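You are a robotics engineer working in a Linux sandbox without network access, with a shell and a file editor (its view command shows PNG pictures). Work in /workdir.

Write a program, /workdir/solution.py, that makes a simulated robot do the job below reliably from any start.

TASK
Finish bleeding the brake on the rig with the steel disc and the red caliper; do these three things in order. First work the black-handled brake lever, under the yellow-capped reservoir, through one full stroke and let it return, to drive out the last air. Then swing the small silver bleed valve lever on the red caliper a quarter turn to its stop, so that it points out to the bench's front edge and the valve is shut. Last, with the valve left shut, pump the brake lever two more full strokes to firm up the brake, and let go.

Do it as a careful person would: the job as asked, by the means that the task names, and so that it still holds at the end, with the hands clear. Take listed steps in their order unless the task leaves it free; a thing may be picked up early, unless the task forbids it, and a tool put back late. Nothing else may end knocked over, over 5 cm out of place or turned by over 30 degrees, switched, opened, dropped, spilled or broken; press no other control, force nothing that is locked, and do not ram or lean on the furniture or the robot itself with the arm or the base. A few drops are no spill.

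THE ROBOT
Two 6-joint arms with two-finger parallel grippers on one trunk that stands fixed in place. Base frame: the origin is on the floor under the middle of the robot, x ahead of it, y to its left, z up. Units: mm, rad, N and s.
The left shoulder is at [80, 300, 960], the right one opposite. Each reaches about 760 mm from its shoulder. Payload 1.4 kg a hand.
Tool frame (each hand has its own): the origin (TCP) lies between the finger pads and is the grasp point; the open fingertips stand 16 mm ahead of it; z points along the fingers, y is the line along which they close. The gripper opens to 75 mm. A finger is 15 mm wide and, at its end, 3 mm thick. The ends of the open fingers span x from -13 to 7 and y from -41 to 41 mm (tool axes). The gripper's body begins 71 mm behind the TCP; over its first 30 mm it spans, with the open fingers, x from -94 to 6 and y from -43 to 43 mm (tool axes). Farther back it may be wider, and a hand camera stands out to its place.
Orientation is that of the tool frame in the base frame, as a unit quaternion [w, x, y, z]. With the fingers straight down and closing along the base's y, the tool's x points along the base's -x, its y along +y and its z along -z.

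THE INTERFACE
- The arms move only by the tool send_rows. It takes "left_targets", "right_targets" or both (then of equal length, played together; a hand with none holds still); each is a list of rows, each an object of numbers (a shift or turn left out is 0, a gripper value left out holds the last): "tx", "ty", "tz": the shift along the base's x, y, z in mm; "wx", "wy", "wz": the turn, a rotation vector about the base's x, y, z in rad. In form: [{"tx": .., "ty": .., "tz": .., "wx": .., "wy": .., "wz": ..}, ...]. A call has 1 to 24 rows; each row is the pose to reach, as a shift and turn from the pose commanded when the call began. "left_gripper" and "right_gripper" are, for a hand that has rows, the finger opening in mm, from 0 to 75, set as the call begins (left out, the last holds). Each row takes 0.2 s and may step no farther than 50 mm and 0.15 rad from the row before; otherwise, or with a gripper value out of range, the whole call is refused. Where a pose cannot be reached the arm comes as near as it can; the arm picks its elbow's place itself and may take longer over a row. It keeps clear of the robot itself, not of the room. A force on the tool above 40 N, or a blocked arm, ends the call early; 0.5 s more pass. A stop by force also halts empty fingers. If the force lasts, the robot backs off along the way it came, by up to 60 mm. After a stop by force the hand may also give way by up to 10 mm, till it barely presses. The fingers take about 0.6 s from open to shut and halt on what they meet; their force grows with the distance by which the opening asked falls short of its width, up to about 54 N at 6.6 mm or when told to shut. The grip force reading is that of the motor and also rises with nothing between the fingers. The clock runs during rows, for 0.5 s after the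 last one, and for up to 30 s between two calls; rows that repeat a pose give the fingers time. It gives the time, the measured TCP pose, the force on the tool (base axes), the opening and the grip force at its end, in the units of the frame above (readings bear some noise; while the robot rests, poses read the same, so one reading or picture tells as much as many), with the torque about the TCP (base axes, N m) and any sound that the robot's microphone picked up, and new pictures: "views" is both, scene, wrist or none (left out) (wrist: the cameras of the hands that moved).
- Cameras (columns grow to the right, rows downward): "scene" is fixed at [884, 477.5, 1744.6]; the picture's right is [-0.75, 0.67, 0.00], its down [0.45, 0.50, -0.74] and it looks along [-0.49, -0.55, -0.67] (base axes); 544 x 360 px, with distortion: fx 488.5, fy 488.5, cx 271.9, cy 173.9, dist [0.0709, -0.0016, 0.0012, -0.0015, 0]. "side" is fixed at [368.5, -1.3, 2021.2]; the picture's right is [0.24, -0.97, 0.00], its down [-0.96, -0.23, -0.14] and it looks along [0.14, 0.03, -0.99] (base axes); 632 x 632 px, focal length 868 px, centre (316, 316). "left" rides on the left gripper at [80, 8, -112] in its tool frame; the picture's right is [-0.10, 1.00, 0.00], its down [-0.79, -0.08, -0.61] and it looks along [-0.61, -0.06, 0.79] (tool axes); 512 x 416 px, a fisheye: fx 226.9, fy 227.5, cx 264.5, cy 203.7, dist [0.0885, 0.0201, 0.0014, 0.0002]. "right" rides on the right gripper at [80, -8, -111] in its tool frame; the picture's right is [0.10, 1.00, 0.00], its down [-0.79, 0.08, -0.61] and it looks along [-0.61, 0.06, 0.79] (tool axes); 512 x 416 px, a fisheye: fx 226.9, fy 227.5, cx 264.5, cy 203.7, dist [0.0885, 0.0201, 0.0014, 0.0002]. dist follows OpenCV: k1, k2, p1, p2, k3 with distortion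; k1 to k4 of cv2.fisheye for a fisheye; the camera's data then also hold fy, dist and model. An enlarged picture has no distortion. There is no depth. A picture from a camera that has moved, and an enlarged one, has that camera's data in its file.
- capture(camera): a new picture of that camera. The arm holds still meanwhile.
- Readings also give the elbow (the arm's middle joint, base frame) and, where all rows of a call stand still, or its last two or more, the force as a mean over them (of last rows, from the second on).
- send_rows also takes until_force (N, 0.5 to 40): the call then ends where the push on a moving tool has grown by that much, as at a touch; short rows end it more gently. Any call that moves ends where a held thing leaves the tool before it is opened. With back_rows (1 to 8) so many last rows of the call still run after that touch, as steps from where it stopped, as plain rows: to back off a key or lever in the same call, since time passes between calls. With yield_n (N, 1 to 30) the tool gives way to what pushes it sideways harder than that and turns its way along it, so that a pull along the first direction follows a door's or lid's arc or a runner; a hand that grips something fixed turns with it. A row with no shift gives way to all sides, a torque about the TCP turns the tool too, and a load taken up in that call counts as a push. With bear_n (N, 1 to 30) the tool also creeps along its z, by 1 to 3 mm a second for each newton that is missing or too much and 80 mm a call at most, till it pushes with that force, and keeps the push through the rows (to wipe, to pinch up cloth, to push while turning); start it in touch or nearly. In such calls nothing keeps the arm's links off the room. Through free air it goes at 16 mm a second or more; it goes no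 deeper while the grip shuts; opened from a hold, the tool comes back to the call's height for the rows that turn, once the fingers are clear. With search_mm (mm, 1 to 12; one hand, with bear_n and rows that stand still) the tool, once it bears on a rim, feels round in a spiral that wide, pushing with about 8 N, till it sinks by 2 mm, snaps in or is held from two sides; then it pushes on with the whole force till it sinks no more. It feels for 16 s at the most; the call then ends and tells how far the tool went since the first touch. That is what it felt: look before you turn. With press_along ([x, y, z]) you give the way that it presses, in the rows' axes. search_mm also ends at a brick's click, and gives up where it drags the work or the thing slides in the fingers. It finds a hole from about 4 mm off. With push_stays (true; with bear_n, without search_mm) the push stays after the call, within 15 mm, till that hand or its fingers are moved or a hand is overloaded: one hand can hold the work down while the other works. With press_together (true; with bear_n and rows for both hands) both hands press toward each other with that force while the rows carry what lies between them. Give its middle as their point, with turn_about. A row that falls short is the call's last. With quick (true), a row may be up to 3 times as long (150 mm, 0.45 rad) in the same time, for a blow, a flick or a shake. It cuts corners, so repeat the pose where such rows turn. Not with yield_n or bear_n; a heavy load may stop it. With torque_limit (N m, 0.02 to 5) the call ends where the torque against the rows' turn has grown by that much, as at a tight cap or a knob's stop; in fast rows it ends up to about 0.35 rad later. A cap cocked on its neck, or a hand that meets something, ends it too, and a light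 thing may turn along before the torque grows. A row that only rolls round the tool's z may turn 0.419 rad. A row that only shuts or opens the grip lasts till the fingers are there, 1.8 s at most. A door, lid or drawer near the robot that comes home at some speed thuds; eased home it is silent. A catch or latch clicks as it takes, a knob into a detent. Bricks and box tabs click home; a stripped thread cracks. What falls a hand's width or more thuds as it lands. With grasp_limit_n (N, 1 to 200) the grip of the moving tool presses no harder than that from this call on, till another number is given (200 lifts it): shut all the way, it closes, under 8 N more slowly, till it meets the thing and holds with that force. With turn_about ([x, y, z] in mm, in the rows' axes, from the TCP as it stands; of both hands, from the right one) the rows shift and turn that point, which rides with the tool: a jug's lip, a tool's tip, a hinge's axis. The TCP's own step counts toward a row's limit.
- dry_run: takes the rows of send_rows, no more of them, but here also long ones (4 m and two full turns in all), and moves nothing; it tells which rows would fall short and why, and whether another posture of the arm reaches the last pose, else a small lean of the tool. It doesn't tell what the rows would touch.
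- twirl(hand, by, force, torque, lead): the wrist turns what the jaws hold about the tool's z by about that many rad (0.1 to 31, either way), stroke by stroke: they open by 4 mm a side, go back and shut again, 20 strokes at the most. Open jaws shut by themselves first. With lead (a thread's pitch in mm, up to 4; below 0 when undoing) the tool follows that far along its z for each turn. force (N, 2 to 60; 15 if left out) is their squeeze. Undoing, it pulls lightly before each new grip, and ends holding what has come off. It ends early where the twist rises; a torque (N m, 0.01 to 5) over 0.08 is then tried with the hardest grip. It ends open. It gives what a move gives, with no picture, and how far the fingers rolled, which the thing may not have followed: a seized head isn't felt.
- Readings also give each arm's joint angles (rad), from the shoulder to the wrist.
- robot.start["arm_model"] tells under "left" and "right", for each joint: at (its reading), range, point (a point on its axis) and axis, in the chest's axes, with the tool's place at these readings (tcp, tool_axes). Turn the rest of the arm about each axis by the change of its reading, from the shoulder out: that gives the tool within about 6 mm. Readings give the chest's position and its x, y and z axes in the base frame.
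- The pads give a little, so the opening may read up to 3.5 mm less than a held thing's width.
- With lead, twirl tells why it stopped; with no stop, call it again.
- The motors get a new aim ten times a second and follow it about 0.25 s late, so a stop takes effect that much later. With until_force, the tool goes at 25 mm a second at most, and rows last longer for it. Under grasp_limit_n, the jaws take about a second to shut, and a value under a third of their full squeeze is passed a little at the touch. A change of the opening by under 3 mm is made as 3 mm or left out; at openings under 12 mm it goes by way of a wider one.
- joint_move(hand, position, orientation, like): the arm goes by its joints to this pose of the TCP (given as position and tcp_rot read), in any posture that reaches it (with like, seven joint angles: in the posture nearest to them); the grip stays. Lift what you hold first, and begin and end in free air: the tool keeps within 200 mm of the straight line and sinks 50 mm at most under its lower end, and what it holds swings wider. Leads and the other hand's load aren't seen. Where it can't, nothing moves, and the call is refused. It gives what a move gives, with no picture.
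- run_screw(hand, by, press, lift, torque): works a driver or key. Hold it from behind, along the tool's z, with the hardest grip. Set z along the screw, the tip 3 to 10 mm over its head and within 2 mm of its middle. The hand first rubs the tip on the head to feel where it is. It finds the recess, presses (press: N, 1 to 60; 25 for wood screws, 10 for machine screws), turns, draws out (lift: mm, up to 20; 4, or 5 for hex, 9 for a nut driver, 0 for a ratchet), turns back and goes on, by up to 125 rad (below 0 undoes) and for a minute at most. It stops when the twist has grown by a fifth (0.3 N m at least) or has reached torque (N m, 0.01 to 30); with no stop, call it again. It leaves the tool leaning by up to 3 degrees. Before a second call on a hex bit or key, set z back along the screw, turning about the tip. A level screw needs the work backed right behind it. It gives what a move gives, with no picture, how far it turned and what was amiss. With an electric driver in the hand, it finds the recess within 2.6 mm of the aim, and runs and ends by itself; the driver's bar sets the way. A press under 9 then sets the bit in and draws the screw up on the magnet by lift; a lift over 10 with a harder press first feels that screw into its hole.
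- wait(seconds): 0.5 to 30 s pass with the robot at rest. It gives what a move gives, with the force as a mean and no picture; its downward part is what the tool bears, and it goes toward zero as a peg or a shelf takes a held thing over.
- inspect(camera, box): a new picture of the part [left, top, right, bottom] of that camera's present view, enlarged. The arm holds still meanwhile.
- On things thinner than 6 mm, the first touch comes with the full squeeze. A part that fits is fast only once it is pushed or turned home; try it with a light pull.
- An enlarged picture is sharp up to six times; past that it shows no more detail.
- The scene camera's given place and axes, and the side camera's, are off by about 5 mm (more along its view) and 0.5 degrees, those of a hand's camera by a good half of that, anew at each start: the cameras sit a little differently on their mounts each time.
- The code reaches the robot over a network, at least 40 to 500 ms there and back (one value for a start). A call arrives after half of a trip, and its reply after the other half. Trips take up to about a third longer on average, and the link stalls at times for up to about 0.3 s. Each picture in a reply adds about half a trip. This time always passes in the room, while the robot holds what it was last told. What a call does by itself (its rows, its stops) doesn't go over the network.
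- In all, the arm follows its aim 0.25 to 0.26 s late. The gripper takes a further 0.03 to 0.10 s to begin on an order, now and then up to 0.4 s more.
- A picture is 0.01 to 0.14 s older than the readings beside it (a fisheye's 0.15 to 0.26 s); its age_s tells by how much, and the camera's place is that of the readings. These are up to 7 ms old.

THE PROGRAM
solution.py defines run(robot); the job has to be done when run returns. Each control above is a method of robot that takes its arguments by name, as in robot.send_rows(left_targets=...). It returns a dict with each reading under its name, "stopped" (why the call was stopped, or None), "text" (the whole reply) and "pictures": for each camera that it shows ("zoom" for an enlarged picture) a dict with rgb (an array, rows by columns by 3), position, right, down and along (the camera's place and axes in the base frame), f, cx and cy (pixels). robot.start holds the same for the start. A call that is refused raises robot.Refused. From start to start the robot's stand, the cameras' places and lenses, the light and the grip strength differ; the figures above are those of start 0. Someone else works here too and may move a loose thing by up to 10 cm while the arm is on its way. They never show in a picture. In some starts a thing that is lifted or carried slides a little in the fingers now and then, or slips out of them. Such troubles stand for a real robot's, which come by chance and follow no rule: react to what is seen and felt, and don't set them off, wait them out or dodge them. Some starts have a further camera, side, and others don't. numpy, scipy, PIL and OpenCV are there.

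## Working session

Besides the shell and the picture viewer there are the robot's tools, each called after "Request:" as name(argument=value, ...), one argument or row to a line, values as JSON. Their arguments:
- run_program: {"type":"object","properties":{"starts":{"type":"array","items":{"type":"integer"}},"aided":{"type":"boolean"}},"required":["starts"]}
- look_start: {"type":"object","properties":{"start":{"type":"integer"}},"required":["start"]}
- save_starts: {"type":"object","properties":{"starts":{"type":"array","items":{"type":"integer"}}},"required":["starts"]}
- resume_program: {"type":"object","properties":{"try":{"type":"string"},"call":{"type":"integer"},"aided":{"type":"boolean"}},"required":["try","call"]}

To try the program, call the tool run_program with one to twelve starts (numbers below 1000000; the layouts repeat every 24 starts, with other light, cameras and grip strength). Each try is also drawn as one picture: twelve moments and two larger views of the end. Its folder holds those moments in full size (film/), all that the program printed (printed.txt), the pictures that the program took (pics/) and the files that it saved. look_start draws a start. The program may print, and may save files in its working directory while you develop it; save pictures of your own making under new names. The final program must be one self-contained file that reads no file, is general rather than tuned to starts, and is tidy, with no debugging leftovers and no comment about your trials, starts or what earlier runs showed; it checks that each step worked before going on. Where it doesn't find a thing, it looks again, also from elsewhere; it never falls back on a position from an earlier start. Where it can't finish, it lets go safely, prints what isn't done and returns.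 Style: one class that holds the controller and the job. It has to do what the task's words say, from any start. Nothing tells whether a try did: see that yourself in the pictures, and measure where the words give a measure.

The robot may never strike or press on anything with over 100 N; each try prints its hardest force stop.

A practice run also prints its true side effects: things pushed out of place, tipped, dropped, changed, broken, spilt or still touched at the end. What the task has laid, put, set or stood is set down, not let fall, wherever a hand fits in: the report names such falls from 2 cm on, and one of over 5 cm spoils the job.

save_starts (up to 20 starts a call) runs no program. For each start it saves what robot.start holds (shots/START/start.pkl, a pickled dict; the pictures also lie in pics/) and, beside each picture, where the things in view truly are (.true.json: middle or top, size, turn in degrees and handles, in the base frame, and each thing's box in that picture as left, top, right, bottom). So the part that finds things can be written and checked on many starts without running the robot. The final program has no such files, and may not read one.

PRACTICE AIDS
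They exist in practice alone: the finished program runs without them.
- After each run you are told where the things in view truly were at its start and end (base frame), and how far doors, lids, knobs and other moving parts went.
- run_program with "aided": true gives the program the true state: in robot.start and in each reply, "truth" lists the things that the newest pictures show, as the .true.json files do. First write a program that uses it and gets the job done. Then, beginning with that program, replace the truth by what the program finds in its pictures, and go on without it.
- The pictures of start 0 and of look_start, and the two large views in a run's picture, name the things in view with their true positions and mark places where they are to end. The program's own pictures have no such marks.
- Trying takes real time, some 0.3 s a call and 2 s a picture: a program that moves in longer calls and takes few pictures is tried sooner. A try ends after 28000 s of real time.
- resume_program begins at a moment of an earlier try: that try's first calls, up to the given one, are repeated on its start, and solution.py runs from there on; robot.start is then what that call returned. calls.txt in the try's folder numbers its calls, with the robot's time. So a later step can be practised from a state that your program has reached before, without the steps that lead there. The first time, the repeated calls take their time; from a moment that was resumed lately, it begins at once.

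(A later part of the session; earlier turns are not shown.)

```bash
cd /workdir; cat > tab.py <<'E'
import json,glob,pickle,sys,os
for i in range(40):
    T={}
    for f in glob.glob(f'shots/{i}/pics/*.true.json'):
        d=json.load(open(f))
        for t in (d if isinstance(d,list) else d.get('things',d)):
            T[t['name']]=t
    s=pickle.load(open(f'shots/{i}/start.pkl','rb'))
    print(i,list(s['pictures']), s['pictures']['scene']['position'])
    for n,t in T.items():
        if 'brake' in n or 'bleed' in n: print('   ',{k:v for k,v in t.items() if k!='box'})
E
python3 tab.py | head -150
```

```text
0 ['scene', 'right', 'left', 'side'] [ 884.   477.5 1744.6]
    {'name': 'brake lever', 'centre': [544.0, 165.0, 1066.0], 'handles': [[508.0, 165.0, 1077.0]], 'moves': 'turns', 'axis': [0.0, -1.0, 0.0], 'pivot': [620.0, 165.0, 1045.0], 'now': -0.0, 'shut_open': [0.0, 22.0]}
    {'name': 'bleed valve lever', 'centre': [650.0, -108.0, 1090.0], 'handles': [[650.0, -130.0, 1090.0]], 'moves': 'turns', 'axis': [0.0, 0.0, 1.0], 'pivot': [650.0, -70.0, 1090.0], 'now': 90.0, 'shut_open': [0.0, 90.0]}
    {'name': 'brake fluid cup', 'centre': [650.0, 270.0, 895.0], 'size': [56.0, 55.0, 70.0], 'yaw': 90.0, 'tilt': 0, 'foot_top_z': [860.0, 930.0]}
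    {'name': 'brake bleeding rig gauge needle', 'centre': [627.0, 27.0, 913.0], 'moves': 'turns', 'axis': [1.0, 0.0, 0.0], 'pivot': [630.0, 20.0, 920.0], 'now': -0.0, 'shut_open': [0.0, 270.0]}
    {'name': 'brake fluid reservoir', 'centre': [685.0, 115.0, 1085.0], 'moves': 'slides', 'axis': [0.0, 0.0, 1.0], 'now': -0.0, 'shut_open': [0.0, 0.0]}
    {'name': 'brake fluid reservoir cap', 'centre': [685.0, 115.0, 1120.0], 'size': [62.0, 62.0, 18.0], 'yaw': 90.0, 'tilt': 0, 'foot_top_z': [1111.0, 1129.0]}
1 ['scene', 'right', 'left', 'side'] [-148.4 -444.6 1574.3]
    {'name': 'brake lever', 'centre': [544.0, 65.0, 1066.0], 'handles': [[508.0, 65.0, 1077.0]], 'moves': 'turns', 'axis': [0.0, -1.0, 0.0], 'pivot': [620.0, 65.0, 1045.0], 'now': -0.0, 'shut_open': [0.0, 22.0]}
    {'name': 'bleed valve lever', 'centre': [650.0, -208.0, 1090.0], 'handles': [[650.0, -229.0, 1090.0]], 'moves': 'turns', 'axis': [0.0, 0.0, 1.0], 'pivot': [650.0, -170.0, 1090.0], 'now': 90.0, 'shut_open': [0.0, 90.0]}
    {'name': 'brake fluid cup', 'centre': [650.0, 170.0, 895.0], 'size': [56.0, 55.0, 70.0], 'yaw': 90.0, 'tilt': 0, 'foot_top_z': [860.0, 930.0]}
    {'name': 'brake bleeding rig gauge needle', 'centre': [627.0, -73.0, 913.0], 'moves': 'turns', 'axis': [1.0, 0.0, 0.0], 'pivot': [630.0, -80.0, 920.0], 'now': -0.0, 'shut_open': [0.0, 270.0]}
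    {'name': 'brake fluid reservoir', 'centre': [685.0, 15.0, 1085.0], 'moves': 'slides', 'axis': [0.0, 0.0, 1.0], 'now': -0.0, 'shut_open': [0.0, 0.0]}
2 ['scene', 'right', 'left', 'side'] [1087.6 -137.2 1740.1]
    {'name': 'brake lever', 'centre': [544.0, 115.0, 1066.0], 'handles': [[508.0, 115.0, 1077.0]], 'moves': 'turns', 'axis': [0.0, -1.0, 0.0], 'pivot': [620.0, 115.0, 1045.0], 'now': -0.0, 'shut_open': [0.0, 22.0]}
    {'name': 'bleed valve lever', 'centre': [650.0, -158.0, 1090.0], 'handles': [[650.0, -179.0, 1090.0]], 'moves': 'turns', 'axis': [0.0, 0.0, 1.0], 'pivot': [650.0, -120.0, 1090.0], 'now': 90.0, 'shut_open': [0.0, 90.0]}
    {'name': 'brake fluid cup', 'centre': [650.0, 220.0, 895.0], 'size': [56.0, 55.0, 70.0], 'yaw': 90.0, 'tilt': 0, 'foot_top_z': [860.0, 930.0]}
    {'name': 'brake bleeding rig gauge needle', 'centre': [627.0, -23.0, 913.0], 'moves': 'turns', 'axis': [1.0, 0.0, 0.0], 'pivot': [630.0, -30.0, 920.0], 'now': -0.0, 'shut_open': [0.0, 270.0]}
    {'name': 'brake fluid reservoir', 'centre': [685.0, 65.0, 1085.0], 'moves': 'slides', 'axis': [0.0, 0.0, 1.0], 'now': -0.0, 'shut_open': [0.0, 0.0]}
    {'name': 'brake fluid reservoir cap', 'centre': [685.0, 65.0, 1120.0], 'size': [62.0, 62.0, 18.0], 'yaw': 90.0, 'tilt': 0, 'foot_top_z': [1111.0, 1129.0]}
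3 ['scene', 'right', 'left', 'side'] [ 235.4  580.5 1756.9]
    {'name': 'brake lever', 'centre': [544.0, 165.0, 1066.0], 'handles': [[508.0, 165.0, 1077.0]], 'moves': 'turns', 'axis': [0.0, -1.0, 0.0], 'pivot': [620.0, 165.0, 1045.0], 'now': -0.0, 'shut_open': [0.0, 22.0]}
    {'name': 'bleed valve lever', 'centre': [650.0, -108.0, 1090.0], 'handles': [[650.0, -130.0, 1090.0]], 'moves': 'turns', 'axis': [0.0, 0.0, 1.0], 'pivot': [650.0, -70.0, 1090.0], 'now': 90.0, 'shut_open': [0.0, 90.0]}
    {'name': 'brake fluid cup', 'centre': [650.0, 270.0, 895.0], 'size': [56.0, 55.0, 70.0], 'yaw': 90.0, 'tilt': 0, 'foot_top_z': [860.0, 930.0]}
    {'name': 'brake bleeding rig gauge needle', 'centre': [627.0, 27.0, 913.0], 'moves': 'turns', 'axis': [1.0, 0.0, 0.0], 'pivot': [630.0, 20.0, 920.0], 'now': -0.0, 'shut_open': [0.0, 270.0]}
    {'name': 'brake fluid reservoir', 'centre': [685.0, 115.0, 1085.0], 'moves': 'slides', 'axis': [0.0, 0.0, 1.0], 'now': -0.0, 'shut_open': [0.0, 0.0]}
    {'name': 'brake fluid reservoir cap', 'centre': [685.0, 115.0, 1120.0], 'size': [62.0, 62.0, 18.0], 'yaw': 90.0, 'tilt': 0, 'foot_top_z': [1111.0, 1129.0]}
4 ['scene', 'right', 'left', 'side'] [  46.5 -541.3 1684.1]
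    {'name': 'brake lever', 'centre': [544.0, 65.0, 1066.0], 'handles': [[508.0, 65.0, 1077.0]], 'moves': 'turns', 'axis': [0.0, -1.0, 0.0], 'pivot': [620.0, 65.0, 1045.0], 'now': -0.0, 'shut_open': [0.0, 22.0]}
    {'name': 'bleed valve lever', 'centre': [650.0, -208.0, 1090.0], 'handles': [[650.0, -229.0, 1090.0]], 'moves': 'turns', 'axis': [0.0, 0.0, 1.0], 'pivot': [650.0, -170.0, 1090.0], 'now': 90.0, 'shut_open': [0.0, 90.0]}
    {'name': 'brake fluid cup', 'centre': [650.0, 170.0, 895.0], 'size': [56.0, 55.0, 70.0], 'yaw': 90.0, 'tilt': 0, 'foot_top_z': [860.0, 930.0]}
    {'name': 'brake bleeding rig gauge needle', 'centre': [627.0, -73.0, 913.0], 'moves': 'turns', 'axis': [1.0, 0.0, 0.0], 'pivot': [630.0, -80.0, 920.0], 'now': -0.0, 'shut_open': [0.0, 270.0]}
5 ['scene', 'right', 'left', 'side'] [ 199.8 -530.6 1789.6]
    {'name': 'brake lever', 'centre': [544.0, 115.0, 1066.0], 'handles': [[508.0, 115.0, 1077.0]], 'moves': 'turns', 'axis': [0.0, -1.0, 0.0], 'pivot': [620.0, 115.0, 1045.0], 'now': -0.0, 'shut_open': [0.0, 22.0]}
    {'name': 'bleed valve lever', 'centre': [650.0, -158.0, 1090.0], 'handles': [[650.0, -179.0, 1090.0]], 'moves': 'turns', 'axis': [0.0, 0.0, 1.0], 'pivot': [650.0, -120.0, 1090.0], 'now': 90.0, 'shut_open': [0.0, 90.0]}
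    {'name': 'brake fluid cup', 'centre': [650.0, 220.0, 895.0], 'size': [56.0, 55.0, 70.0], 'yaw': 90.0, 'tilt': 0, 'foot_top_z': [860.0, 930.0]}
    {'name': 'brake bleeding rig gauge needle', 'centre': [627.0, -23.0, 913.0], 'moves': 'turns', 'axis': [1.0, 0.0, 0.0], 'pivot': [630.0, -30.0, 920.0], 'now': -0.0, 'shut_open': [0.0, 270.0]}
    {'name': 'brake fluid reservoir', 'centre': [685.0, 65.0, 1085.0], 'moves': 'slides', 'axis': [0.0, 0.0, 1.0], 'now': -0.0, 'shut_open': [0.0, 0.0]}
    {'name': 'brake fluid reservoir cap', 'centre': [685.0, 65.0, 1120.0], 'size': [62.0, 62.0, 18.0], 'yaw': 90.0, 'tilt': 0, 'foot_top_z': [1111.0, 1129.0]}
6 ['scene', 'right', 'left', 'side'] [ -32.3  777.1 1954.3]
    {'name': 'brake lever', 'centre': [544.0, 165.0, 1066.0], 'handles': [[508.0, 165.0, 1077.0]], 'moves': 'turns', 'axis': [0.0, -1.0, 0.0], 'pivot': [620.0, 165.0, 1045.0], 'now': -0.0, 'shut_open': [0.0, 22.0]}
    {'name': 'bleed valve lever', 'centre': [650.0, -108.0, 1090.0], 'handles': [[650.0, -130.0, 1090.0]], 'moves': 'turns', 'axis': [0.0, 0.0, 1.0], 'pivot': [650.0, -70.0, 1090.0], 'now': 90.0, 'shut_open': [0.0, 90.0]}
    {'name': 'brake fluid cup', 'centre': [650.0, 270.0, 895.0], 'size': [56.0, 55.0, 70.0], 'yaw': 90.0, 'tilt': 0, 'foot_top_z': [860.0, 930.0]}
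    {'name': 'brake bleeding rig gauge needle', 'centre': [627.0, 27.0, 913.0], 'moves': 'turns', 'axis': [1.0, 0.0, 0.0], 'pivot': [630.0, 20.0, 920.0], 'now': -0.0, 'shut_open': [0.0, 270.0]}
    {'name': 'brake fluid reservoir', 'centre': [685.0, 115.0, 1085.0], 'moves': 'slides', 'axis': [0.0, 0.0, 1.0], 'now': -0.0, 'shut_open': [0.0, 0.0]}
    {'name': 'brake fluid reservoir cap', 'centre': [685.0, 115.0, 1120.0], 'size': [62.0, 62.0, 18.0], 'yaw': 90.0, 'tilt': 0, 'foot_top_z': [1111.0, 1129.0]}
7 ['scene', 'right', 'left', 'side'] [  51.2 -762.5 2006.6]
    {'name': 'brake lever', 'centre': [544.0, 65.0, 1066.0], 'handles': [[508.0, 65.0, 1077.0]], 'moves': 'turns', 'axis': [0.0, -1.0, 0.0], 'pivot': [620.0, 65.0, 1045.0], 'now': -0.0, 'shut_open': [0.0, 22.0]}
    {'name': 'bleed valve lever', 'centre': [650.0, -208.0, 1090.0], 'handles': [[650.0, -229.0, 1090.0]], 'moves': 'turns', 'axis': [0.0, 0.0, 1.0], 'pivot': [650.0, -170.0, 1090.0], 'now': 90.0, 'shut_open': [0.0, 90.0]}
    {'name': 'brake fluid cup', 'centre': [650.0, 170.0, 895.0], 'size': [56.0, 55.0, 70.0], 'yaw': 90.0, 'tilt': 0, 'foot_top_z': [860.0, 930.0]}
    {'name': 'brake bleeding rig gauge needle', 'centre': [627.0, -73.0, 913.0], 'moves': 'turns', 'axis': [1.0, 0.0, 0.0], 'pivot': [630.0, -80.0, 920.0], 'now': -0.0, 'shut_open': [0.0, 270.0]}
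8 ['scene', 'right', 'left', 'side'] [  75.6  639.  1589.6]
    {'name': 'brake lever', 'centre': [544.0, 115.0, 1066.0], 'handles': [[508.0, 115.0, 1077.0]], 'moves': 'turns', 'axis': [0.0, -1.0, 0.0], 'pivot': [620.0, 115.0, 1045.0], 'now': -0.0, 'shut_open': [0.0, 22.0]}
    {'name': 'bleed valve lever', 'centre': [650.0, -158.0, 1090.0], 'handles': [[650.0, -179.0, 1090.0]], 'moves': 'turns', 'axis': [0.0, 0.0, 1.0], 'pivot': [650.0, -120.0, 1090.0], 'now': 90.0, 'shut_open': [0.0, 90.0]}
    {'name': 'brake fluid cup', 'centre': [650.0, 220.0, 895.0], 'size': [56.0, 55.0, 70.0], 'yaw': 90.0, 'tilt': 0, 'foot_top_z': [860.0, 930.0]}
    {'name': 'brake bleeding rig gauge needle', 'centre': [627.0, -23.0, 913.0], 'moves': 'turns', 'axis': [1.0, 0.0, 0.0], 'pivot': [630.0, -30.0, 920.0], 'now': -0.0, 'shut_open': [0.0, 270.0]}
    {'name': 'brake fluid reservoir', 'centre': [685.0, 65.0, 1085.0], 'moves': 'slides', 'axis': [0.0, 0.0, 1.0], 'now': -0.0, 'shut_open': [0.0, 0.0]}
    {'name': 'brake fluid reservoir cap', 'centre': [685.0, 65.0, 1120.0], 'size': [62.0, 62.0, 18.0], 'yaw': 90.0, 'tilt': 0, 'foot_top_z': [1111.0, 1129.0]}
9 ['scene', 'right', 'left', 'side'] [ 172.8  441.  1846.4]
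    {'name': 'brake lever', 'centre': [544.0, 165.0, 1066.0], 'handles': [[508.0, 165.0, 1077.0]], 'moves': 'turns', 'axis': [0.0, -1.0, 0.0], 'pivot': [620.0, 165.0, 1045.0], 'now': -0.0, 'shut_open': [0.0, 22.0]}
    {'name': 'bleed valve lever', 'centre': [650.0, -108.0, 1090.0], 'handles': [[650.0, -130.0, 1090.0]], 'moves': 'turns', 'axis': [0.0, 0.0, 1.0], 'pivot': [650.0, -70.0, 1090.0], 'now': 90.0, 'shut_open': [0.0, 90.0]}
    {'name': 'brake fluid cup', 'centre': [650.0, 270.0, 895.0], 'size': [56.0, 55.0, 70.0], 'yaw': 90.0, 'tilt': 0, 'foot_top_z': [860.0, 930.0]}
    {'name': 'brake bleeding rig gauge needle', 'centre': [627.0, 27.0, 913.0], 'moves': 'turns', 'axis': [1.0, 0.0, 0.0], 'pivot': [630.0, 20.0, 920.0], 'now': -0.0, 'shut_open': [0.0, 270.0]}
    {'name': 'brake fluid reservoir', 'centre': [685.0, 115.0, 1085.0], 'moves': 'slides', 'axis': [0.0, 0.0, 1.0], 'now': -0.0, 'shut_open': [0.0, 0.0]}
    {'name': 'brake fluid reservoir cap', 'centre': [685.0, 115.0, 1120.0], 'size': [62.0, 62.0, 18.0], 'yaw': 90.0, 'tilt': 0, 'foot_top_z': [1111.0, 1129.0]}
10 ['scene', 'right', 'left', 'side'] [-142.9 -449.  1580.8]
    {'name': 'brake lever', 'centre': [544.0, 65.0, 1066.0], 'handles': [[508.0, 65.0, 1077.0]], 'moves': 'turns', 'axis': [0.0, -1.0, 0.0], 'pivot': [620.0, 65.0, 1045.0], 'now': -0.0, 'shut_open': [0.0, 22.0]}
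    {'name': 'bleed valve lever', 'centre': [650.0, -208.0, 1090.0], 'handles': [[650.0, -229.0, 1090.0]], 'moves': 'turns', 'axis': [0.0, 0.0, 1.0], 'pivot': [650.0, -170.0, 1090.0], 'now': 90.0, 'shut_open': [0.0, 90.0]}
    {'name': 'brake fluid cup', 'centre': [650.0, 170.0, 895.0], 'size': [56.0, 55.0, 70.0], 'yaw': 90.0, 'tilt': 0, 'foot_top_z': [860.0, 930.0]}
    {'name': 'brake bleeding rig gauge needle', 'centre': [627.0, -73.0, 913.0], 'moves': 'turns', 'axis': [1.0, 0.0, 0.0], 'pivot': [630.0, -80.0, 920.0], 'now': -0.0, 'shut_open': [0.0, 270.0]}
11 ['scene', 'right', 'left', 'side'] [ 112.6  505.4 1767.8]
    {'name': 'brake lever', 'centre': [544.0, 115.0, 1066.0], 'handles': [[508.0, 115.0, 1077.0]], 'moves': 'turns', 'axis': [0.0, -1.0, 0.0], 'pivot': [620.0, 115.0, 1045.0], 'now': -0.0, 'shut_open': [0.0, 22.0]}
    {'name': 'bleed valve lever', 'centre': [650.0, -158.0, 1090.0], 'handles': [[650.0, -179.0, 1090.0]], 'moves': 'turns', 'axis': [0.0, 0.0, 1.0], 'pivot': [650.0, -120.0, 1090.0], 'now': 90.0, 'shut_open': [0.0, 90.0]}
    {'name': 'brake fluid cup', 'centre': [650.0, 220.0, 895.0], 'size': [56.0, 55.0, 70.0], 'yaw': 90.0, 'tilt': 0, 'foot_top_z': [860.0, 930.0]}
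    {'name': 'brake bleeding rig gauge needle', 'centre': [627.0, -23.0, 913.0], 'moves': 'turns', 'axis': [1.0, 0.0, 0.0], 'pivot': [630.0, -30.0, 920.0], 'now': -0.0, 'shut_open': [0.0, 270.0]}
    {'name': 'brake fluid reservoir', 'centre': [685.0, 65.0, 1085.0], 'moves': 'slides', 'axis': [0.0, 0.0, 1.0], 'now': -0.0, 'shut_open': [0.0, 0.0]}
    {'name': 'brake fluid reservoir cap', 'centre': [685.0, 65.0, 1120.0], 'size': [62.0, 62.0, 18.0], 'yaw': 90.0, 'tilt': 0, 'foot_top_z': [1111.0, 1129.0]}
12 ['scene', 'right', 'left', 'side'] [ 290.3  618.  1738.5]
    {'name': 'brake lever', 'centre': [544.0, 65.0, 1066.0], 'handles': [[508.0, 65.0, 1077.0]], 'moves': 'turns', 'axis': [0.0, -1.0, 0.0], 'pivot': [620.0, 65.0, 1045.0], 'now': -0.0, 'shut_open': [0.0, 22.0]}
    {'name': 'bleed valve lever', 'centre': [650.0, -208.0, 1090.0], 'handles': [[650.0, -229.0, 1090.0]], 'moves': 'turns', 'axis': [0.0, 0.0, 1.0], 'pivot': [650.0, -170.0, 1090.0], 'now': 90.0, 'shut_open': [0.0, 90.0]}
    {'name': 'brake fluid cup', 'centre': [650.0, 170.0, 895.0], 'size': [56.0, 55.0, 70.0], 'yaw': 90.0, 'tilt': 0, 'foot_top_z': [860.0, 930.0]}
    {'name': 'brake bleeding rig gauge needle', 'centre': [627.0, -73.0, 913.0], 'moves': 'turns', 'axis': [1.0, 0.0, 0.0], 'pivot': [630.0, -80.0, 920.0], 'now': -0.0, 'shut_open': [0.0, 270.0]}
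13 ['scene', 'right', 'left', 'side'] [-127.3 -844.9 1798.3]
    {'name': 'brake lever', 'centre': [544.0, 115.0, 1066.0], 'handles': [[508.0, 115.0, 1077.0]], 'moves': 'turns', 'axis': [0.0, -1.0, 0.0], 'pivot': [620.0, 115.0, 1045.0], 'now': -0.0, 'shut_open': [0.0, 22.0]}
    {'name': 'bleed valve lever', 'centre': [650.0, -158.0, 1090.0], 'handles': [[650.0, -179.0, 1090.0]], 'moves': 'turns', 'axis': [0.0, 0.0, 1.0], 'pivot': [650.0, -120.0, 1090.0], 'now': 90.0, 'shut_open': [0.0, 90.0]}
    {'name': 'brake fluid cup', 'centre': [650.0, 220.0, 895.0], 'size': [56.0, 55.0, 70.0], 'yaw': 90.0, 'tilt': 0, 'foot_top_z': [860.0, 930.0]}
    {'name': 'brake bleeding rig gauge needle', 'centre': [627.0, -23.0, 913.0], 'moves': 'turns', 'axis': [1.0, 0.0, 0.0], 'pivot': [630.0, -30.0, 920.0], 'now': -0.0, 'shut_open': [0.0, 270.0]}
    {'name': 'brake fluid reservoir', 'centre': [685.0, 65.0, 1085.0], 'moves': 'slides', 'axis': [0.0, 0.0, 1.0], 'now': -0.0, 'shut_open': [0.0, 0.0]}
    {'name': 'brake fluid reservoir cap', 'centre': [685.0, 65.0, 1120.0], 'size': [62.0, 62.0, 18.0], 'yaw': 90.0, 'tilt': 0, 'foot_top_z': [1111.0, 1129.0]}
14 ['scene', 'right', 'left', 'side'] [   3.7 -472.3 1718.7]
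    {'name': 'brake lever', 'centre': [544.0, 65.0, 1066.0], 'handles': [[508.0, 65.0, 1077.0]], 'moves': 'turns', 'axis': [0.0, -1.0, 0.0], 'pivot': [620.0, 65.0, 1045.0], 'now': -0.0, 'shut_open': [0.0, 22.0]}
    {'name': 'bleed valve lever', 'centre': [650.0, -208.0, 1090.0], 'handles': [[650.0, -229.0, 1090.0]], 'moves': 'turns', 'axis': [0.0, 0.0, 1.0], 'pivot': [650.0, -170.0, 1090.0], 'now': 90.0, 'shut_open': [0.0, 90.0]}
    {'name': 'brake fluid cup', 'centre': [650.0, 170.0, 895.0], 'size': [56.0, 55.0, 70.0], 'yaw': 90.0, 'tilt': 0, 'foot_top_z': [860.0, 930.0]}
    {'name': 'brake bleeding rig gauge needle', 'centre': [627.0, -73.0, 913.0], 'moves': 'turns', 'axis': [1.0, 0.0, 0.0], 'pivot': [630.0, -80.0, 920.0], 'now': -0.0, 'shut_open': [0.0, 270.0]}
15 ['scene', 'right', 'left', 'side'] [  94.3 -607.7 1651.1]
    {'name': 'brake lever', 'centre': [544.0, 115.0, 1066.0], 'handles': [[508.0, 115.0, 1077.0]], 'moves': 'turns', 'axis': [0.0, -1.0, 0.0], 'pivot': [620.0, 115.0, 1045.0], 'now': -0.0, 'shut_open': [0.0, 22.0]}
    {'name': 'bleed valve lever', 'centre': [650.0, -158.0, 1090.0], 'handles': [[650.0, -179.0, 1090.0]], 'moves': 'turns', 'axis': [0.0, 0.0, 1.0], 'pivot': [650.0, -120.0, 1090.0], 'now': 90.0, 'shut_open': [0.0, 90.0]}
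    {'name': 'brake fluid cup', 'centre': [650.0, 220.0, 895.0], 'size': [56.0, 55.0, 70.0], 'yaw': 90.0, 'tilt': 0, 'foot_top_z': [860.0, 930.0]}
    {'name': 'brake bleeding rig gauge needle', 'centre': [627.0, -23.0, 913.0], 'moves': 'turns', 'axis': [1.0, 0.0, 0.0], 'pivot': [630.0, -30.0, 920.0], 'now': -0.0, 'shut_open': [0.0, 270.0]}
    {'name': 'brake fluid reservoir', 'centre': [685.0, 65.0, 1085.0], 'moves': 'slides', 'axis': [0.0, 0.0, 1.0], 'now': -0.0, 'shut_open': [0.0, 0.0]}
    {'name': 'brake fluid reservoir cap', 'centre': [685.0, 65.0, 1120.0], 'size': [62.0, 62.0, 18.0], 'yaw': 90.0, 'tilt': 0, 'foot_top_z': [1111.0, 1129.0]}
16 ['scene', 'right', 'left', 'side'] [ 237.7 -488.2 1839.4]
    {'name': 'brake lever', 'centre': [544.0, 115.0, 1066.0], 'handles': [[508.0, 115.0, 1077.0]], 'moves': 'turns', 'axis': [0.0, -1.0, 0.0], 'pivot': [620.0, 115.0, 1045.0], 'now': -0.0, 'shut_open': [0.0, 22.0]}
    {'name': 'bleed valve lever', 'centre': [650.0, -158.0, 1090.0], 'handles': [[650.0, -179.0, 1090.0]], 'moves': 'turns', 'axis': [0.0, 0.0, 1.0], 'pivot': [650.0, -120.0, 1090.0], 'now': 90.0, 'shut_open': [0.0, 90.0]}
    {'name': 'brake fluid cup', 'centre': [650.0, 220.0, 895.0], 'size': [56.0, 55.0, 70.0], 'yaw': 90.0, 'tilt': 0, 'foot_top_z': [860.0, 930.0]}
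    {'name': 'brake bleeding rig gauge needle', 'centre': [627.0, -23.0, 913.0], 'moves': 'turns', 'axis': [1.0, 0.0, 0.0], 'pivot': [630.0, -30.0, 920.0], 'now': -0.0, 'shut_open': [0.0, 270.0]}
    {'name': 'brake fluid reservoir', 'centre': [685.0, 65.0, 1085.0], 'moves': 'slides', 'axis': [0.0, 0.0, 1.0], 'now': -0.0, 'shut_open': [0.0, 0.0]}
    {'name': 'brake fluid reservoir cap', 'centre': [685.0, 65.0, 1120.0], 'size': [62.0, 62.0, 18.0], 'yaw': 90.0, 'tilt': 0, 'foot_top_z': [1111.0, 1129.0]}
17 ['scene', 'right', 'left', 'side'] [  24.4  700.7 2049.3]
    {'name': 'brake lever', 'centre': [544.0, 115.0, 1066.0], 'handles': [[508.0, 115.0, 1077.0]], 'moves': 'turns', 'axis': [0.0, -1.0, 0.0], 'pivot': [620.0, 115.0, 1045.0], 'now': -0.0, 'shut_open': [0.0, 22.0]}
    {'name': 'bleed valve lever', 'centre': [650.0, -158.0, 1090.0], 'handles': [[650.0, -179.0, 1090.0]], 'moves': 'turns', 'axis': [0.0, 0.0, 1.0], 'pivot': [650.0, -120.0, 1090.0], 'now': 90.0, 'shut_open': [0.0, 90.0]}
    {'name': 'brake fluid cup', 'centre': [650.0, 220.0, 895.0], 'size': [56.0, 55.0, 70.0], 'yaw': 90.0, 'tilt': 0, 'foot_top_z': [860.0, 930.0]}
    {'name': 'brake bleeding rig gauge needle', 'centre': [627.0, -23.0, 913.0], 'moves': 'turns', 'axis': [1.0, 0.0, 0.0], 'pivot': [630.0, -30.0, 920.0], 'now': -0.0, 'shut_open': [0.0, 270.0]}
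    {'name': 'brake fluid reservoir', 'centre': [685.0, 65.0, 1085.0], 'moves': 'slides', 'axis': [0.0, 0.0, 1.0], 'now': -0.0, 'shut_open': [0.0, 0.0]}
    {'name': 'brake fluid reservoir cap', 'centre': [685.0, 65.0, 1120.0], 'size': [62.0, 62.0, 18.0], 'yaw': 90.0, 'tilt': 0, 'foot_top_z': [1111.0, 1129.0]}
18 ['scene', 'right', 'left', 'side'] [  94.6  666.8 2102.1]
    {'name': 'brake lever', 'centre': [544.0, 115.0, 1066.0], 'handles': [[508.0, 115.0, 1077.0]], 'moves': 'turns', 'axis': [0.0, -1.0, 0.0], 'pivot': [620.0, 115.0, 1045.0], 'now': -0.0, 'shut_open': [0.0, 22.0]}
    {'name': 'bleed valve lever', 'centre': [650.0, -158.0, 1090.0], 'handles': [[650.0, -179.0, 1090.0]], 'moves': 'turns', 'axis': [0.0, 0.0, 1.0], 'pivot': [650.0, -120.0, 1090.0], 'now': 90.0, 'shut_open': [0.0, 90.0]}
    {'name': 'brake fluid cup', 'centre': [650.0, 220.0, 895.0], 'size': [56.0, 55.0, 70.0], 'yaw': 90.0, 'tilt': 0, 'foot_top_z': [860.0, 930.0]}
    {'name': 'brake bleeding rig gauge needle', 'centre': [627.0, -23.0, 913.0], 'moves': 'turns', 'axis': [1.0, 0.0, 0.0], 'pivot': [630.0, -30.0, 920.0], 'now': -0.0, 'shut_open': [0.0, 270.0]}
    {'name': 'brake fluid reservoir', 'centre': [685.0, 65.0, 1085.0], 'moves': 'slides', 'axis': [0.0, 0.0, 1.0], 'now': -0.0, 'shut_open': [0.0, 0.0]}
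    {'name': 'brake fluid reservoir cap', 'centre': [685.0, 65.0, 1120.0], 'size': [62.0, 62.0, 18.0], 'yaw': 90.0, 'tilt': 0, 'foot_top_z': [1111.0, 1129.0]}
19 ['scene', 'right', 'left', 'side'] [ 208.3  686.2 2127.9]
    {'name': 'brake lever', 'centre': [544.0, 115.0, 1066.0], 'handles': [[508.0, 115.0, 1077.0]], 'moves': 'turns', 'axis': [0.0, -1.0, 0.0], 'pivot': [620.0, 115.0, 1045.0], 'now': -0.0, 'shut_open': [0.0, 22.0]}
    {'name': 'bleed valve lever', 'centre': [650.0, -158.0, 1090.0], 'handles': [[650.0, -179.0, 1090.0]], 'moves': 'turns', 'axis': [0.0, 0.0, 1.0], 'pivot': [650.0, -120.0, 1090.0], 'now': 90.0, 'shut_open': [0.0, 90.0]}
    {'name': 'brake fluid cup', 'centre': [650.0, 220.0, 895.0], 'size': [56.0, 55.0, 70.0], 'yaw': 90.0, 'tilt': 0, 'foot_top_z': [860.0, 930.0]}
    {'name': 'brake bleeding rig gauge needle', 'centre': [627.0, -23.0, 913.0], 'moves': 'turns', 'axis': [1.0, 0.0, 0.0], 'pivot': [630.0, -30.0, 920.0], 'now': -0.0, 'shut_open': [0.0, 270.0]}
    {'name': 'brake fluid reservoir', 'centre': [685.0, 65.0, 1085.0], 'moves': 'slides', 'axis': [0.0, 0.0, 1.0], 'now': -0.0, 'shut_open': [0.0, 0.0]}
    {'name': 'brake fluid reservoir cap', 'centre': [685.0, 65.0, 1120.0], 'size': [62.0, 62.0, 18.0], 'yaw': 90.0, 'tilt': 0, 'foot_top_z': [1111.0, 1129.0]}
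20 ['scene', 'right', 'left', 'side'] [ 277.3 1015.4 1795.9]
    {'name': 'brake lever', 'centre': [544.0, 115.0, 1066.0], 'handles': [[508.0, 115.0, 1077.0]], 'moves': 'turns', 'axis': [0.0, -1.0, 0.0], 'pivot': [620.0, 115.0, 1045.0], 'now': -0.0, 'shut_open': [0.0, 22.0]}
    {'name': 'bleed valve lever', 'centre': [650.0, -158.0, 1090.0], 'handles': [[650.0, -179.0, 1090.0]], 'moves': 'turns', 'axis': [0.0, 0.0, 1.0], 'pivot': [650.0, -120.0, 1090.0], 'now': 90.0, 'shut_open': [0.0, 90.0]}
    {'name': 'brake fluid cup', 'centre': [650.0, 220.0, 895.0], 'size': [56.0, 55.0, 70.0], 'yaw': 90.0, 'tilt': 0, 'foot_top_z': [860.0, 930.0]}
    {'name': 'brake bleeding rig gauge needle', 'centre': [627.0, -23.0, 913.0], 'moves': 'turns', 'axis': [1.0, 0.0, 0.0], 'pivot': [630.0, -30.0, 920.0], 'now': -0.0, 'shut_open': [0.0, 270.0]}
    {'name': 'brake fluid reservoir', 'centre': [685.0, 65.0, 1085.0], 'moves': 'slides', 'axis': [0.0, 0.0, 1.0], 'now': -0.0, 'shut_open': [0.0, 0.0]}
    {'name': 'brake fluid reservoir cap', 'centre': [685.0, 65.0, 1120.0], 'size': [62.0, 62.0, 18.0], 'yaw': 90.0, 'tilt': 0, 'foot_top_z': [1111.0, 1129.0]}
21 ['scene', 'right', 'left', 'side'] [  10.2  588.  1601. ]
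    {'name': 'brake lever', 'centre': [544.0, 115.0, 1066.0], 'handles': [[508.0, 115.0, 1077.0]], 'moves': 'turns', 'axis': [0.0, -1.0, 0.0], 'pivot': [620.0, 115.0, 1045.0], 'now': -0.0, 'shut_open': [0.0, 22.0]}
    {'name': 'bleed valve lever', 'centre': [650.0, -158.0, 1090.0], 'handles': [[650.0, -179.0, 1090.0]], 'moves': 'turns', 'axis': [0.0, 0.0, 1.0], 'pivot': [650.0, -120.0, 1090.0], 'now': 90.0, 'shut_open': [0.0, 90.0]}
    {'name': 'brake fluid cup', 'centre': [650.0, 220.0, 895.0], 'size': [56.0, 55.0, 70.0], 'yaw': 90.0, 'tilt': 0, 'foot_top_z': [860.0, 930.0]}
    {'name': 'brake bleeding rig gauge needle', 'centre': [627.0, -23.0, 913.0], 'moves': 'turns', 'axis': [1.0, 0.0, 0.0], 'pivot': [630.0, -30.0, 920.0], 'now': -0.0, 'shut_open': [0.0, 270.0]}
    {'name': 'brake fluid reservoir', 'centre': [685.0, 65.0, 1085.0], 'moves': 'slides', 'axis': [0.0, 0.0, 1.0], 'now': -0.0, 'shut_open': [0.0, 0.0]}
    {'name': 'brake fluid reservoir cap', 'centre': [685.0, 65.0, 1120.0], 'size': [62.0, 62.0, 18.0], 'yaw': 90.0, 'tilt': 0, 'foot_top_z': [1111.0, 1129.0]}
22 ['scene', 'right', 'left', 'side'] [ 957.3  174.1 1846.6]
    {'name': 'brake lever', 'centre': [544.0, 115.0, 1066.0], 'handles': [[508.0, 115.0, 1077.0]], 'moves': 'turns', 'axis': [0.0, -1.0, 0.0], 'pivot': [620.0, 115.0, 1045.0], 'now': -0.0, 'shut_open': [0.0, 22.0]}
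    {'name': 'bleed valve lever', 'centre': [650.0, -158.0, 1090.0], 'handles': [[650.0, -179.0, 1090.0]], 'moves': 'turns', 'axis': [0.0, 0.0, 1.0], 'pivot': [650.0, -120.0, 1090.0], 'now': 90.0, 'shut_open': [0.0, 90.0]}
    {'name': 'brake fluid cup', 'centre': [650.0, 220.0, 895.0], 'size': [56.0, 55.0, 70.0], 'yaw': 90.0, 'tilt': 0, 'foot_top_z': [860.0, 930.0]}
    {'name': 'brake bleeding rig gauge needle', 'centre': [627.0, -23.0, 913.0], 'moves': 'turns', 'axis': [1.0, 0.0, 0.0], 'pivot': [630.0, -30.0, 920.0], 'now': -0.0, 'shut_open': [0.0, 270.0]}
    {'name': 'brake fluid reservoir', 'centre': [685.0, 65.0, 1085.0], 'moves': 'slides', 'axis': [0.0, 0.0, 1.0], 'now': -0.0, 'shut_open': [0.0, 0.0]}
    {'name': 'brake fluid reservoir cap', 'centre': [685.0, 65.0, 1120.0], 'size': [62.0, 62.0, 18.0], 'yaw': 90.0, 'tilt': 0, 'foot_top_z': [1111.0, 1129.0]}Traceback (most recent call last):
  File "/workdir/tab.py", line 11, in <module>
    if 'brake' in n or 'bleed' in n: print('   ',{k:v for k,v in t.items() if k!='box'})
                                     ~~~~~^^^^^^^^^^^^^^^^^^^^^^^^^^^^^^^^^^^^^^^^^^^^^^
BrokenPipeError: [Errno 32] Broken pipe
```

```bash
cd /workdir; cat > tab.py <<'E'
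import json,glob,pickle,sys,os
import numpy as np
def things(i):
    T={}
    for f in glob.glob(f'shots/{i}/pics/*.true.json'):
        for t in json.load(open(f))['things']: T[t['name']]=t
    return T
if __name__=='__main__':
  for i in sorted(int(x) for x in os.listdir('shots')):
    if len(sys.argv)>1 and i<int(sys.argv[1]): continue
    T=things(i)
    s=pickle.load(open(f'shots/{i}/start.pkl','rb'))
    P=s['pictures']
    g=lambda n,k:T[n][k] if n in T else None
    print(i,g('brake lever','pivot'),g('brake lever','axis'),g('bleed valve lever','pivot'),g('bleed valve lever','now'),np.round(P['side']['position']) if 'side' in P else None,P['side']['rgb'].shape[:2] if 'side' in P else None,P['scene']['rgb'].shape[:2],round(P['scene']['f']),P['left']['rgb'].shape[:2],round(P['left']['f']),P['left'].get('model'),np.round(s['left_position']))
E
python3 tab.py
python3 - <<'E'
import pickle,cv2,numpy as np
for cam,name,rng,cols,size in (('scene','m_scene',range(24),4,(480,318)),('side','m_side',range(24),6,(330,330))):
    ims=[]
    for i in rng:
        s=pickle.load(open(f'/workdir/shots/{i}/start.pkl','rb'))
        im=cv2.resize(s['pictures'][cam]['rgb'],size,interpolation=cv2.INTER_AREA) if cam in s['pictures'] else np.zeros((size[1],size[0],3),np.uint8)
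        im=np.ascontiguousarray(im); cv2.putText(im,str(i),(5,20),0,0.7,(0,255,0),2); ims.append(im)
    M=np.vstack([np.hstack(ims[r*cols:(r+1)*cols]) for r in range(len(ims)//cols)])
    cv2.imwrite(f'/workdir/{name}.jpg',M[...,::-1])
E
```

```text
0 [620.0, 165.0, 1045.0] [0.0, -1.0, 0.0] [650.0, -70.0, 1090.0] 90.0 [ 3.680e+02 -1.000e+00  2.021e+03] (632, 632) (360, 544) 488 (416, 512) 227 fisheye [398. 303. 885.]
1 [620.0, 65.0, 1045.0] [0.0, -1.0, 0.0] [650.0, -170.0, 1090.0] 90.0 [ 439.  346. 1949.] (632, 632) (360, 544) 356 (416, 512) 227 fisheye [394. 298. 892.]
2 [620.0, 115.0, 1045.0] [0.0, -1.0, 0.0] [650.0, -120.0, 1090.0] 90.0 [ 444.  -75. 2022.] (632, 632) (360, 544) 466 (416, 512) 227 fisheye [399. 300. 885.]
3 [620.0, 165.0, 1045.0] [0.0, -1.0, 0.0] [650.0, -70.0, 1090.0] 90.0 [ 484. -306. 1967.] (632, 632) (360, 544) 344 (416, 512) 227 fisheye [398. 300. 886.]
4 [620.0, 65.0, 1045.0] [0.0, -1.0, 0.0] [650.0, -170.0, 1090.0] 90.0 [ 326.  -26. 2011.] (632, 632) (360, 544) 338 (416, 512) 227 fisheye [398. 300. 886.]
5 [620.0, 115.0, 1045.0] [0.0, -1.0, 0.0] [650.0, -120.0, 1090.0] 90.0 [ 365.   48. 2018.] (632, 632) (360, 544) 330 (416, 512) 227 fisheye [399. 299. 886.]
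6 [620.0, 165.0, 1045.0] [0.0, -1.0, 0.0] [650.0, -70.0, 1090.0] 90.0 [ 248. -166. 1982.] (632, 632) (360, 544) 488 (416, 512) 227 fisheye [398. 303. 885.]
7 [620.0, 65.0, 1045.0] [0.0, -1.0, 0.0] [650.0, -170.0, 1090.0] 90.0 [ 202.   28. 1982.] (632, 632) (360, 544) 488 (416, 512) 227 fisheye [397. 299. 885.]
8 [620.0, 115.0, 1045.0] [0.0, -1.0, 0.0] [650.0, -120.0, 1090.0] 90.0 [ 215.  168. 1970.] (632, 632) (360, 544) 342 (416, 512) 227 fisheye [397. 298. 885.]
9 [620.0, 165.0, 1045.0] [0.0, -1.0, 0.0] [650.0, -70.0, 1090.0] 90.0 [ 294. -207. 1984.] (632, 632) (360, 544) 354 (416, 512) 227 fisheye [396. 301. 884.]
10 [620.0, 65.0, 1045.0] [0.0, -1.0, 0.0] [650.0, -170.0, 1090.0] 90.0 [ 353.   38. 2016.] (632, 632) (360, 544) 488 (416, 512) 227 fisheye [397. 299. 886.]
11 [620.0, 115.0, 1045.0] [0.0, -1.0, 0.0] [650.0, -120.0, 1090.0] 90.0 [ 451. -314. 1966.] (632, 632) (360, 544) 339 (416, 512) 227 fisheye [398. 301. 886.]
12 [620.0, 65.0, 1045.0] [0.0, -1.0, 0.0] [650.0, -170.0, 1090.0] 90.0 [ 245. -115. 1989.] (632, 632) (360, 544) 326 (416, 512) 227 fisheye [397. 301. 886.]
13 [620.0, 115.0, 1045.0] [0.0, -1.0, 0.0] [650.0, -120.0, 1090.0] 90.0 [ 278. -154. 1990.] (632, 632) (360, 544) 472 (416, 512) 227 fisheye [397. 302. 886.]
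14 [620.0, 65.0, 1045.0] [0.0, -1.0, 0.0] [650.0, -170.0, 1090.0] 90.0 [ 146. -115. 2328.] (632, 632) (360, 544) 350 (416, 512) 227 fisheye [398. 303. 885.]
15 [620.0, 115.0, 1045.0] [0.0, -1.0, 0.0] [650.0, -120.0, 1090.0] 90.0 [ 253.   84. 1996.] (632, 632) (360, 544) 323 (416, 512) 227 fisheye [397. 303. 886.]
16 [620.0, 115.0, 1045.0] [0.0, -1.0, 0.0] [650.0, -120.0, 1090.0] 90.0 [ 521.  167. 2007.] (632, 632) (360, 544) 488 (416, 512) 227 fisheye [399. 301. 885.]
17 [620.0, 115.0, 1045.0] [0.0, -1.0, 0.0] [650.0, -120.0, 1090.0] 90.0 [ 284.   93. 2002.] (632, 632) (360, 544) 477 (416, 512) 227 fisheye [398. 300. 885.]
18 [620.0, 115.0, 1045.0] [0.0, -1.0, 0.0] [650.0, -120.0, 1090.0] 90.0 [ 305.   61. 2006.] (632, 632) (360, 544) 481 (416, 512) 227 fisheye [400. 297. 891.]
19 [620.0, 115.0, 1045.0] [0.0, -1.0, 0.0] [650.0, -120.0, 1090.0] 90.0 [ 226.   78. 1987.] (632, 632) (360, 544) 480 (416, 512) 227 fisheye [397. 300. 885.]
20 [620.0, 115.0, 1045.0] [0.0, -1.0, 0.0] [650.0, -120.0, 1090.0] 90.0 [  78.  108. 2306.] (632, 632) (360, 544) 486 (416, 512) 227 fisheye [398. 300. 885.]
21 [620.0, 115.0, 1045.0] [0.0, -1.0, 0.0] [650.0, -120.0, 1090.0] 90.0 [ 246. -213. 1970.] (632, 632) (360, 544) 347 (416, 512) 227 fisheye [398. 300. 886.]
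22 [620.0, 115.0, 1045.0] [0.0, -1.0, 0.0] [650.0, -120.0, 1090.0] 90.0 [ 414.  -83. 2020.] (632, 632) (360, 544) 488 (416, 512) 227 fisheye [397. 303. 885.]
23 [620.0, 115.0, 1045.0] [0.0, -1.0, 0.0] [650.0, -120.0, 1090.0] 90.0 [ 491.  -56. 2020.] (632, 632) (360, 544) 335 (416, 512) 227 fisheye [398. 300. 886.]
24 [620.0, 165.0, 1045.0] [0.0, -1.0, 0.0] [650.0, -70.0, 1090.0] 90.0 [ 766.   74. 1966.] (632, 632) (360, 544) 488 (416, 512) 227 fisheye [398. 303. 885.]
25 [620.0, 65.0, 1045.0] [0.0, -1.0, 0.0] [650.0, -170.0, 1090.0] 90.0 [ 201.   94. 1977.] (632, 632) (360, 544) 488 (416, 512) 227 fisheye [394. 298. 892.]
26 [620.0, 115.0, 1045.0] [0.0, -1.0, 0.0] [650.0, -120.0, 1090.0] 90.0 [ 395. -138. 2012.] (632, 632) (360, 544) 316 (416, 512) 227 fisheye [399. 300. 885.]
27 [620.0, 165.0, 1045.0] [0.0, -1.0, 0.0] [650.0, -70.0, 1090.0] 90.0 [ 466. -324. 1961.] (632, 632) (360, 544) 488 (416, 512) 227 fisheye [398. 302. 886.]
28 [620.0, 65.0, 1045.0] [0.0, -1.0, 0.0] [650.0, -170.0, 1090.0] 90.0 [ 489. -326. 1961.] (632, 632) (360, 544) 326 (416, 512) 227 fisheye [398. 297. 886.]
29 [620.0, 115.0, 1045.0] [0.0, -1.0, 0.0] [650.0, -120.0, 1090.0] 90.0 [ 136.   -3. 1960.] (632, 632) (360, 544) 455 (416, 512) 227 fisheye [399. 299. 886.]
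30 [620.0, 165.0, 1045.0] [0.0, -1.0, 0.0] [650.0, -70.0, 1090.0] 90.0 [ 260. -249. 1965.] (632, 632) (360, 544) 345 (416, 512) 227 fisheye [397. 303. 885.]
31 [620.0, 65.0, 1045.0] [0.0, -1.0, 0.0] [650.0, -170.0, 1090.0] 90.0 [ 202. -134. 1974.] (632, 632) (360, 544) 488 (416, 512) 227 fisheye [397. 299. 885.]
32 [620.0, 115.0, 1045.0] [0.0, -1.0, 0.0] [650.0, -120.0, 1090.0] 90.0 [ 431. -275. 1977.] (632, 632) (360, 544) 342 (416, 512) 227 fisheye [397. 300. 885.]
33 [620.0, 165.0, 1045.0] [0.0, -1.0, 0.0] [650.0, -70.0, 1090.0] 90.0 [ 597.    4. 2013.] (632, 632) (360, 544) 321 (416, 512) 227 fisheye [397. 298. 885.]
34 [620.0, 65.0, 1045.0] [0.0, -1.0, 0.0] [650.0, -170.0, 1090.0] 90.0 [ 151.   54. 2333.] (632, 632) (360, 544) 328 (416, 512) 227 fisheye [397. 298. 886.]
35 [620.0, 115.0, 1045.0] [0.0, -1.0, 0.0] [650.0, -120.0, 1090.0] 90.0 [ 675.  271. 1953.] (632, 632) (360, 544) 339 (416, 512) 227 fisheye [398. 302. 886.]
36 [620.0, 65.0, 1045.0] [0.0, -1.0, 0.0] [650.0, -170.0, 1090.0] 90.0 [ 159. -120. 1961.] (632, 632) (360, 544) 488 (416, 512) 227 fisheye [397. 299. 886.]
37 [620.0, 115.0, 1045.0] [0.0, -1.0, 0.0] [650.0, -120.0, 1090.0] 90.0 [ 281.  -50. 2005.] (632, 632) (360, 544) 322 (416, 512) 227 fisheye [397. 301. 885.]
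38 [620.0, 65.0, 1045.0] [0.0, -1.0, 0.0] [650.0, -170.0, 1090.0] 90.0 [ 185. -146. 1964.] (632, 632) (360, 544) 324 (416, 512) 227 fisheye [398. 300. 885.]
39 [620.0, 115.0, 1045.0] [0.0, -1.0, 0.0] [650.0, -120.0, 1090.0] 90.0 [ 270.   -5. 2002.] (632, 632) (360, 544) 327 (416, 512) 227 fisheye [396. 300. 886.]
```

View /workdir/m_scene.jpg

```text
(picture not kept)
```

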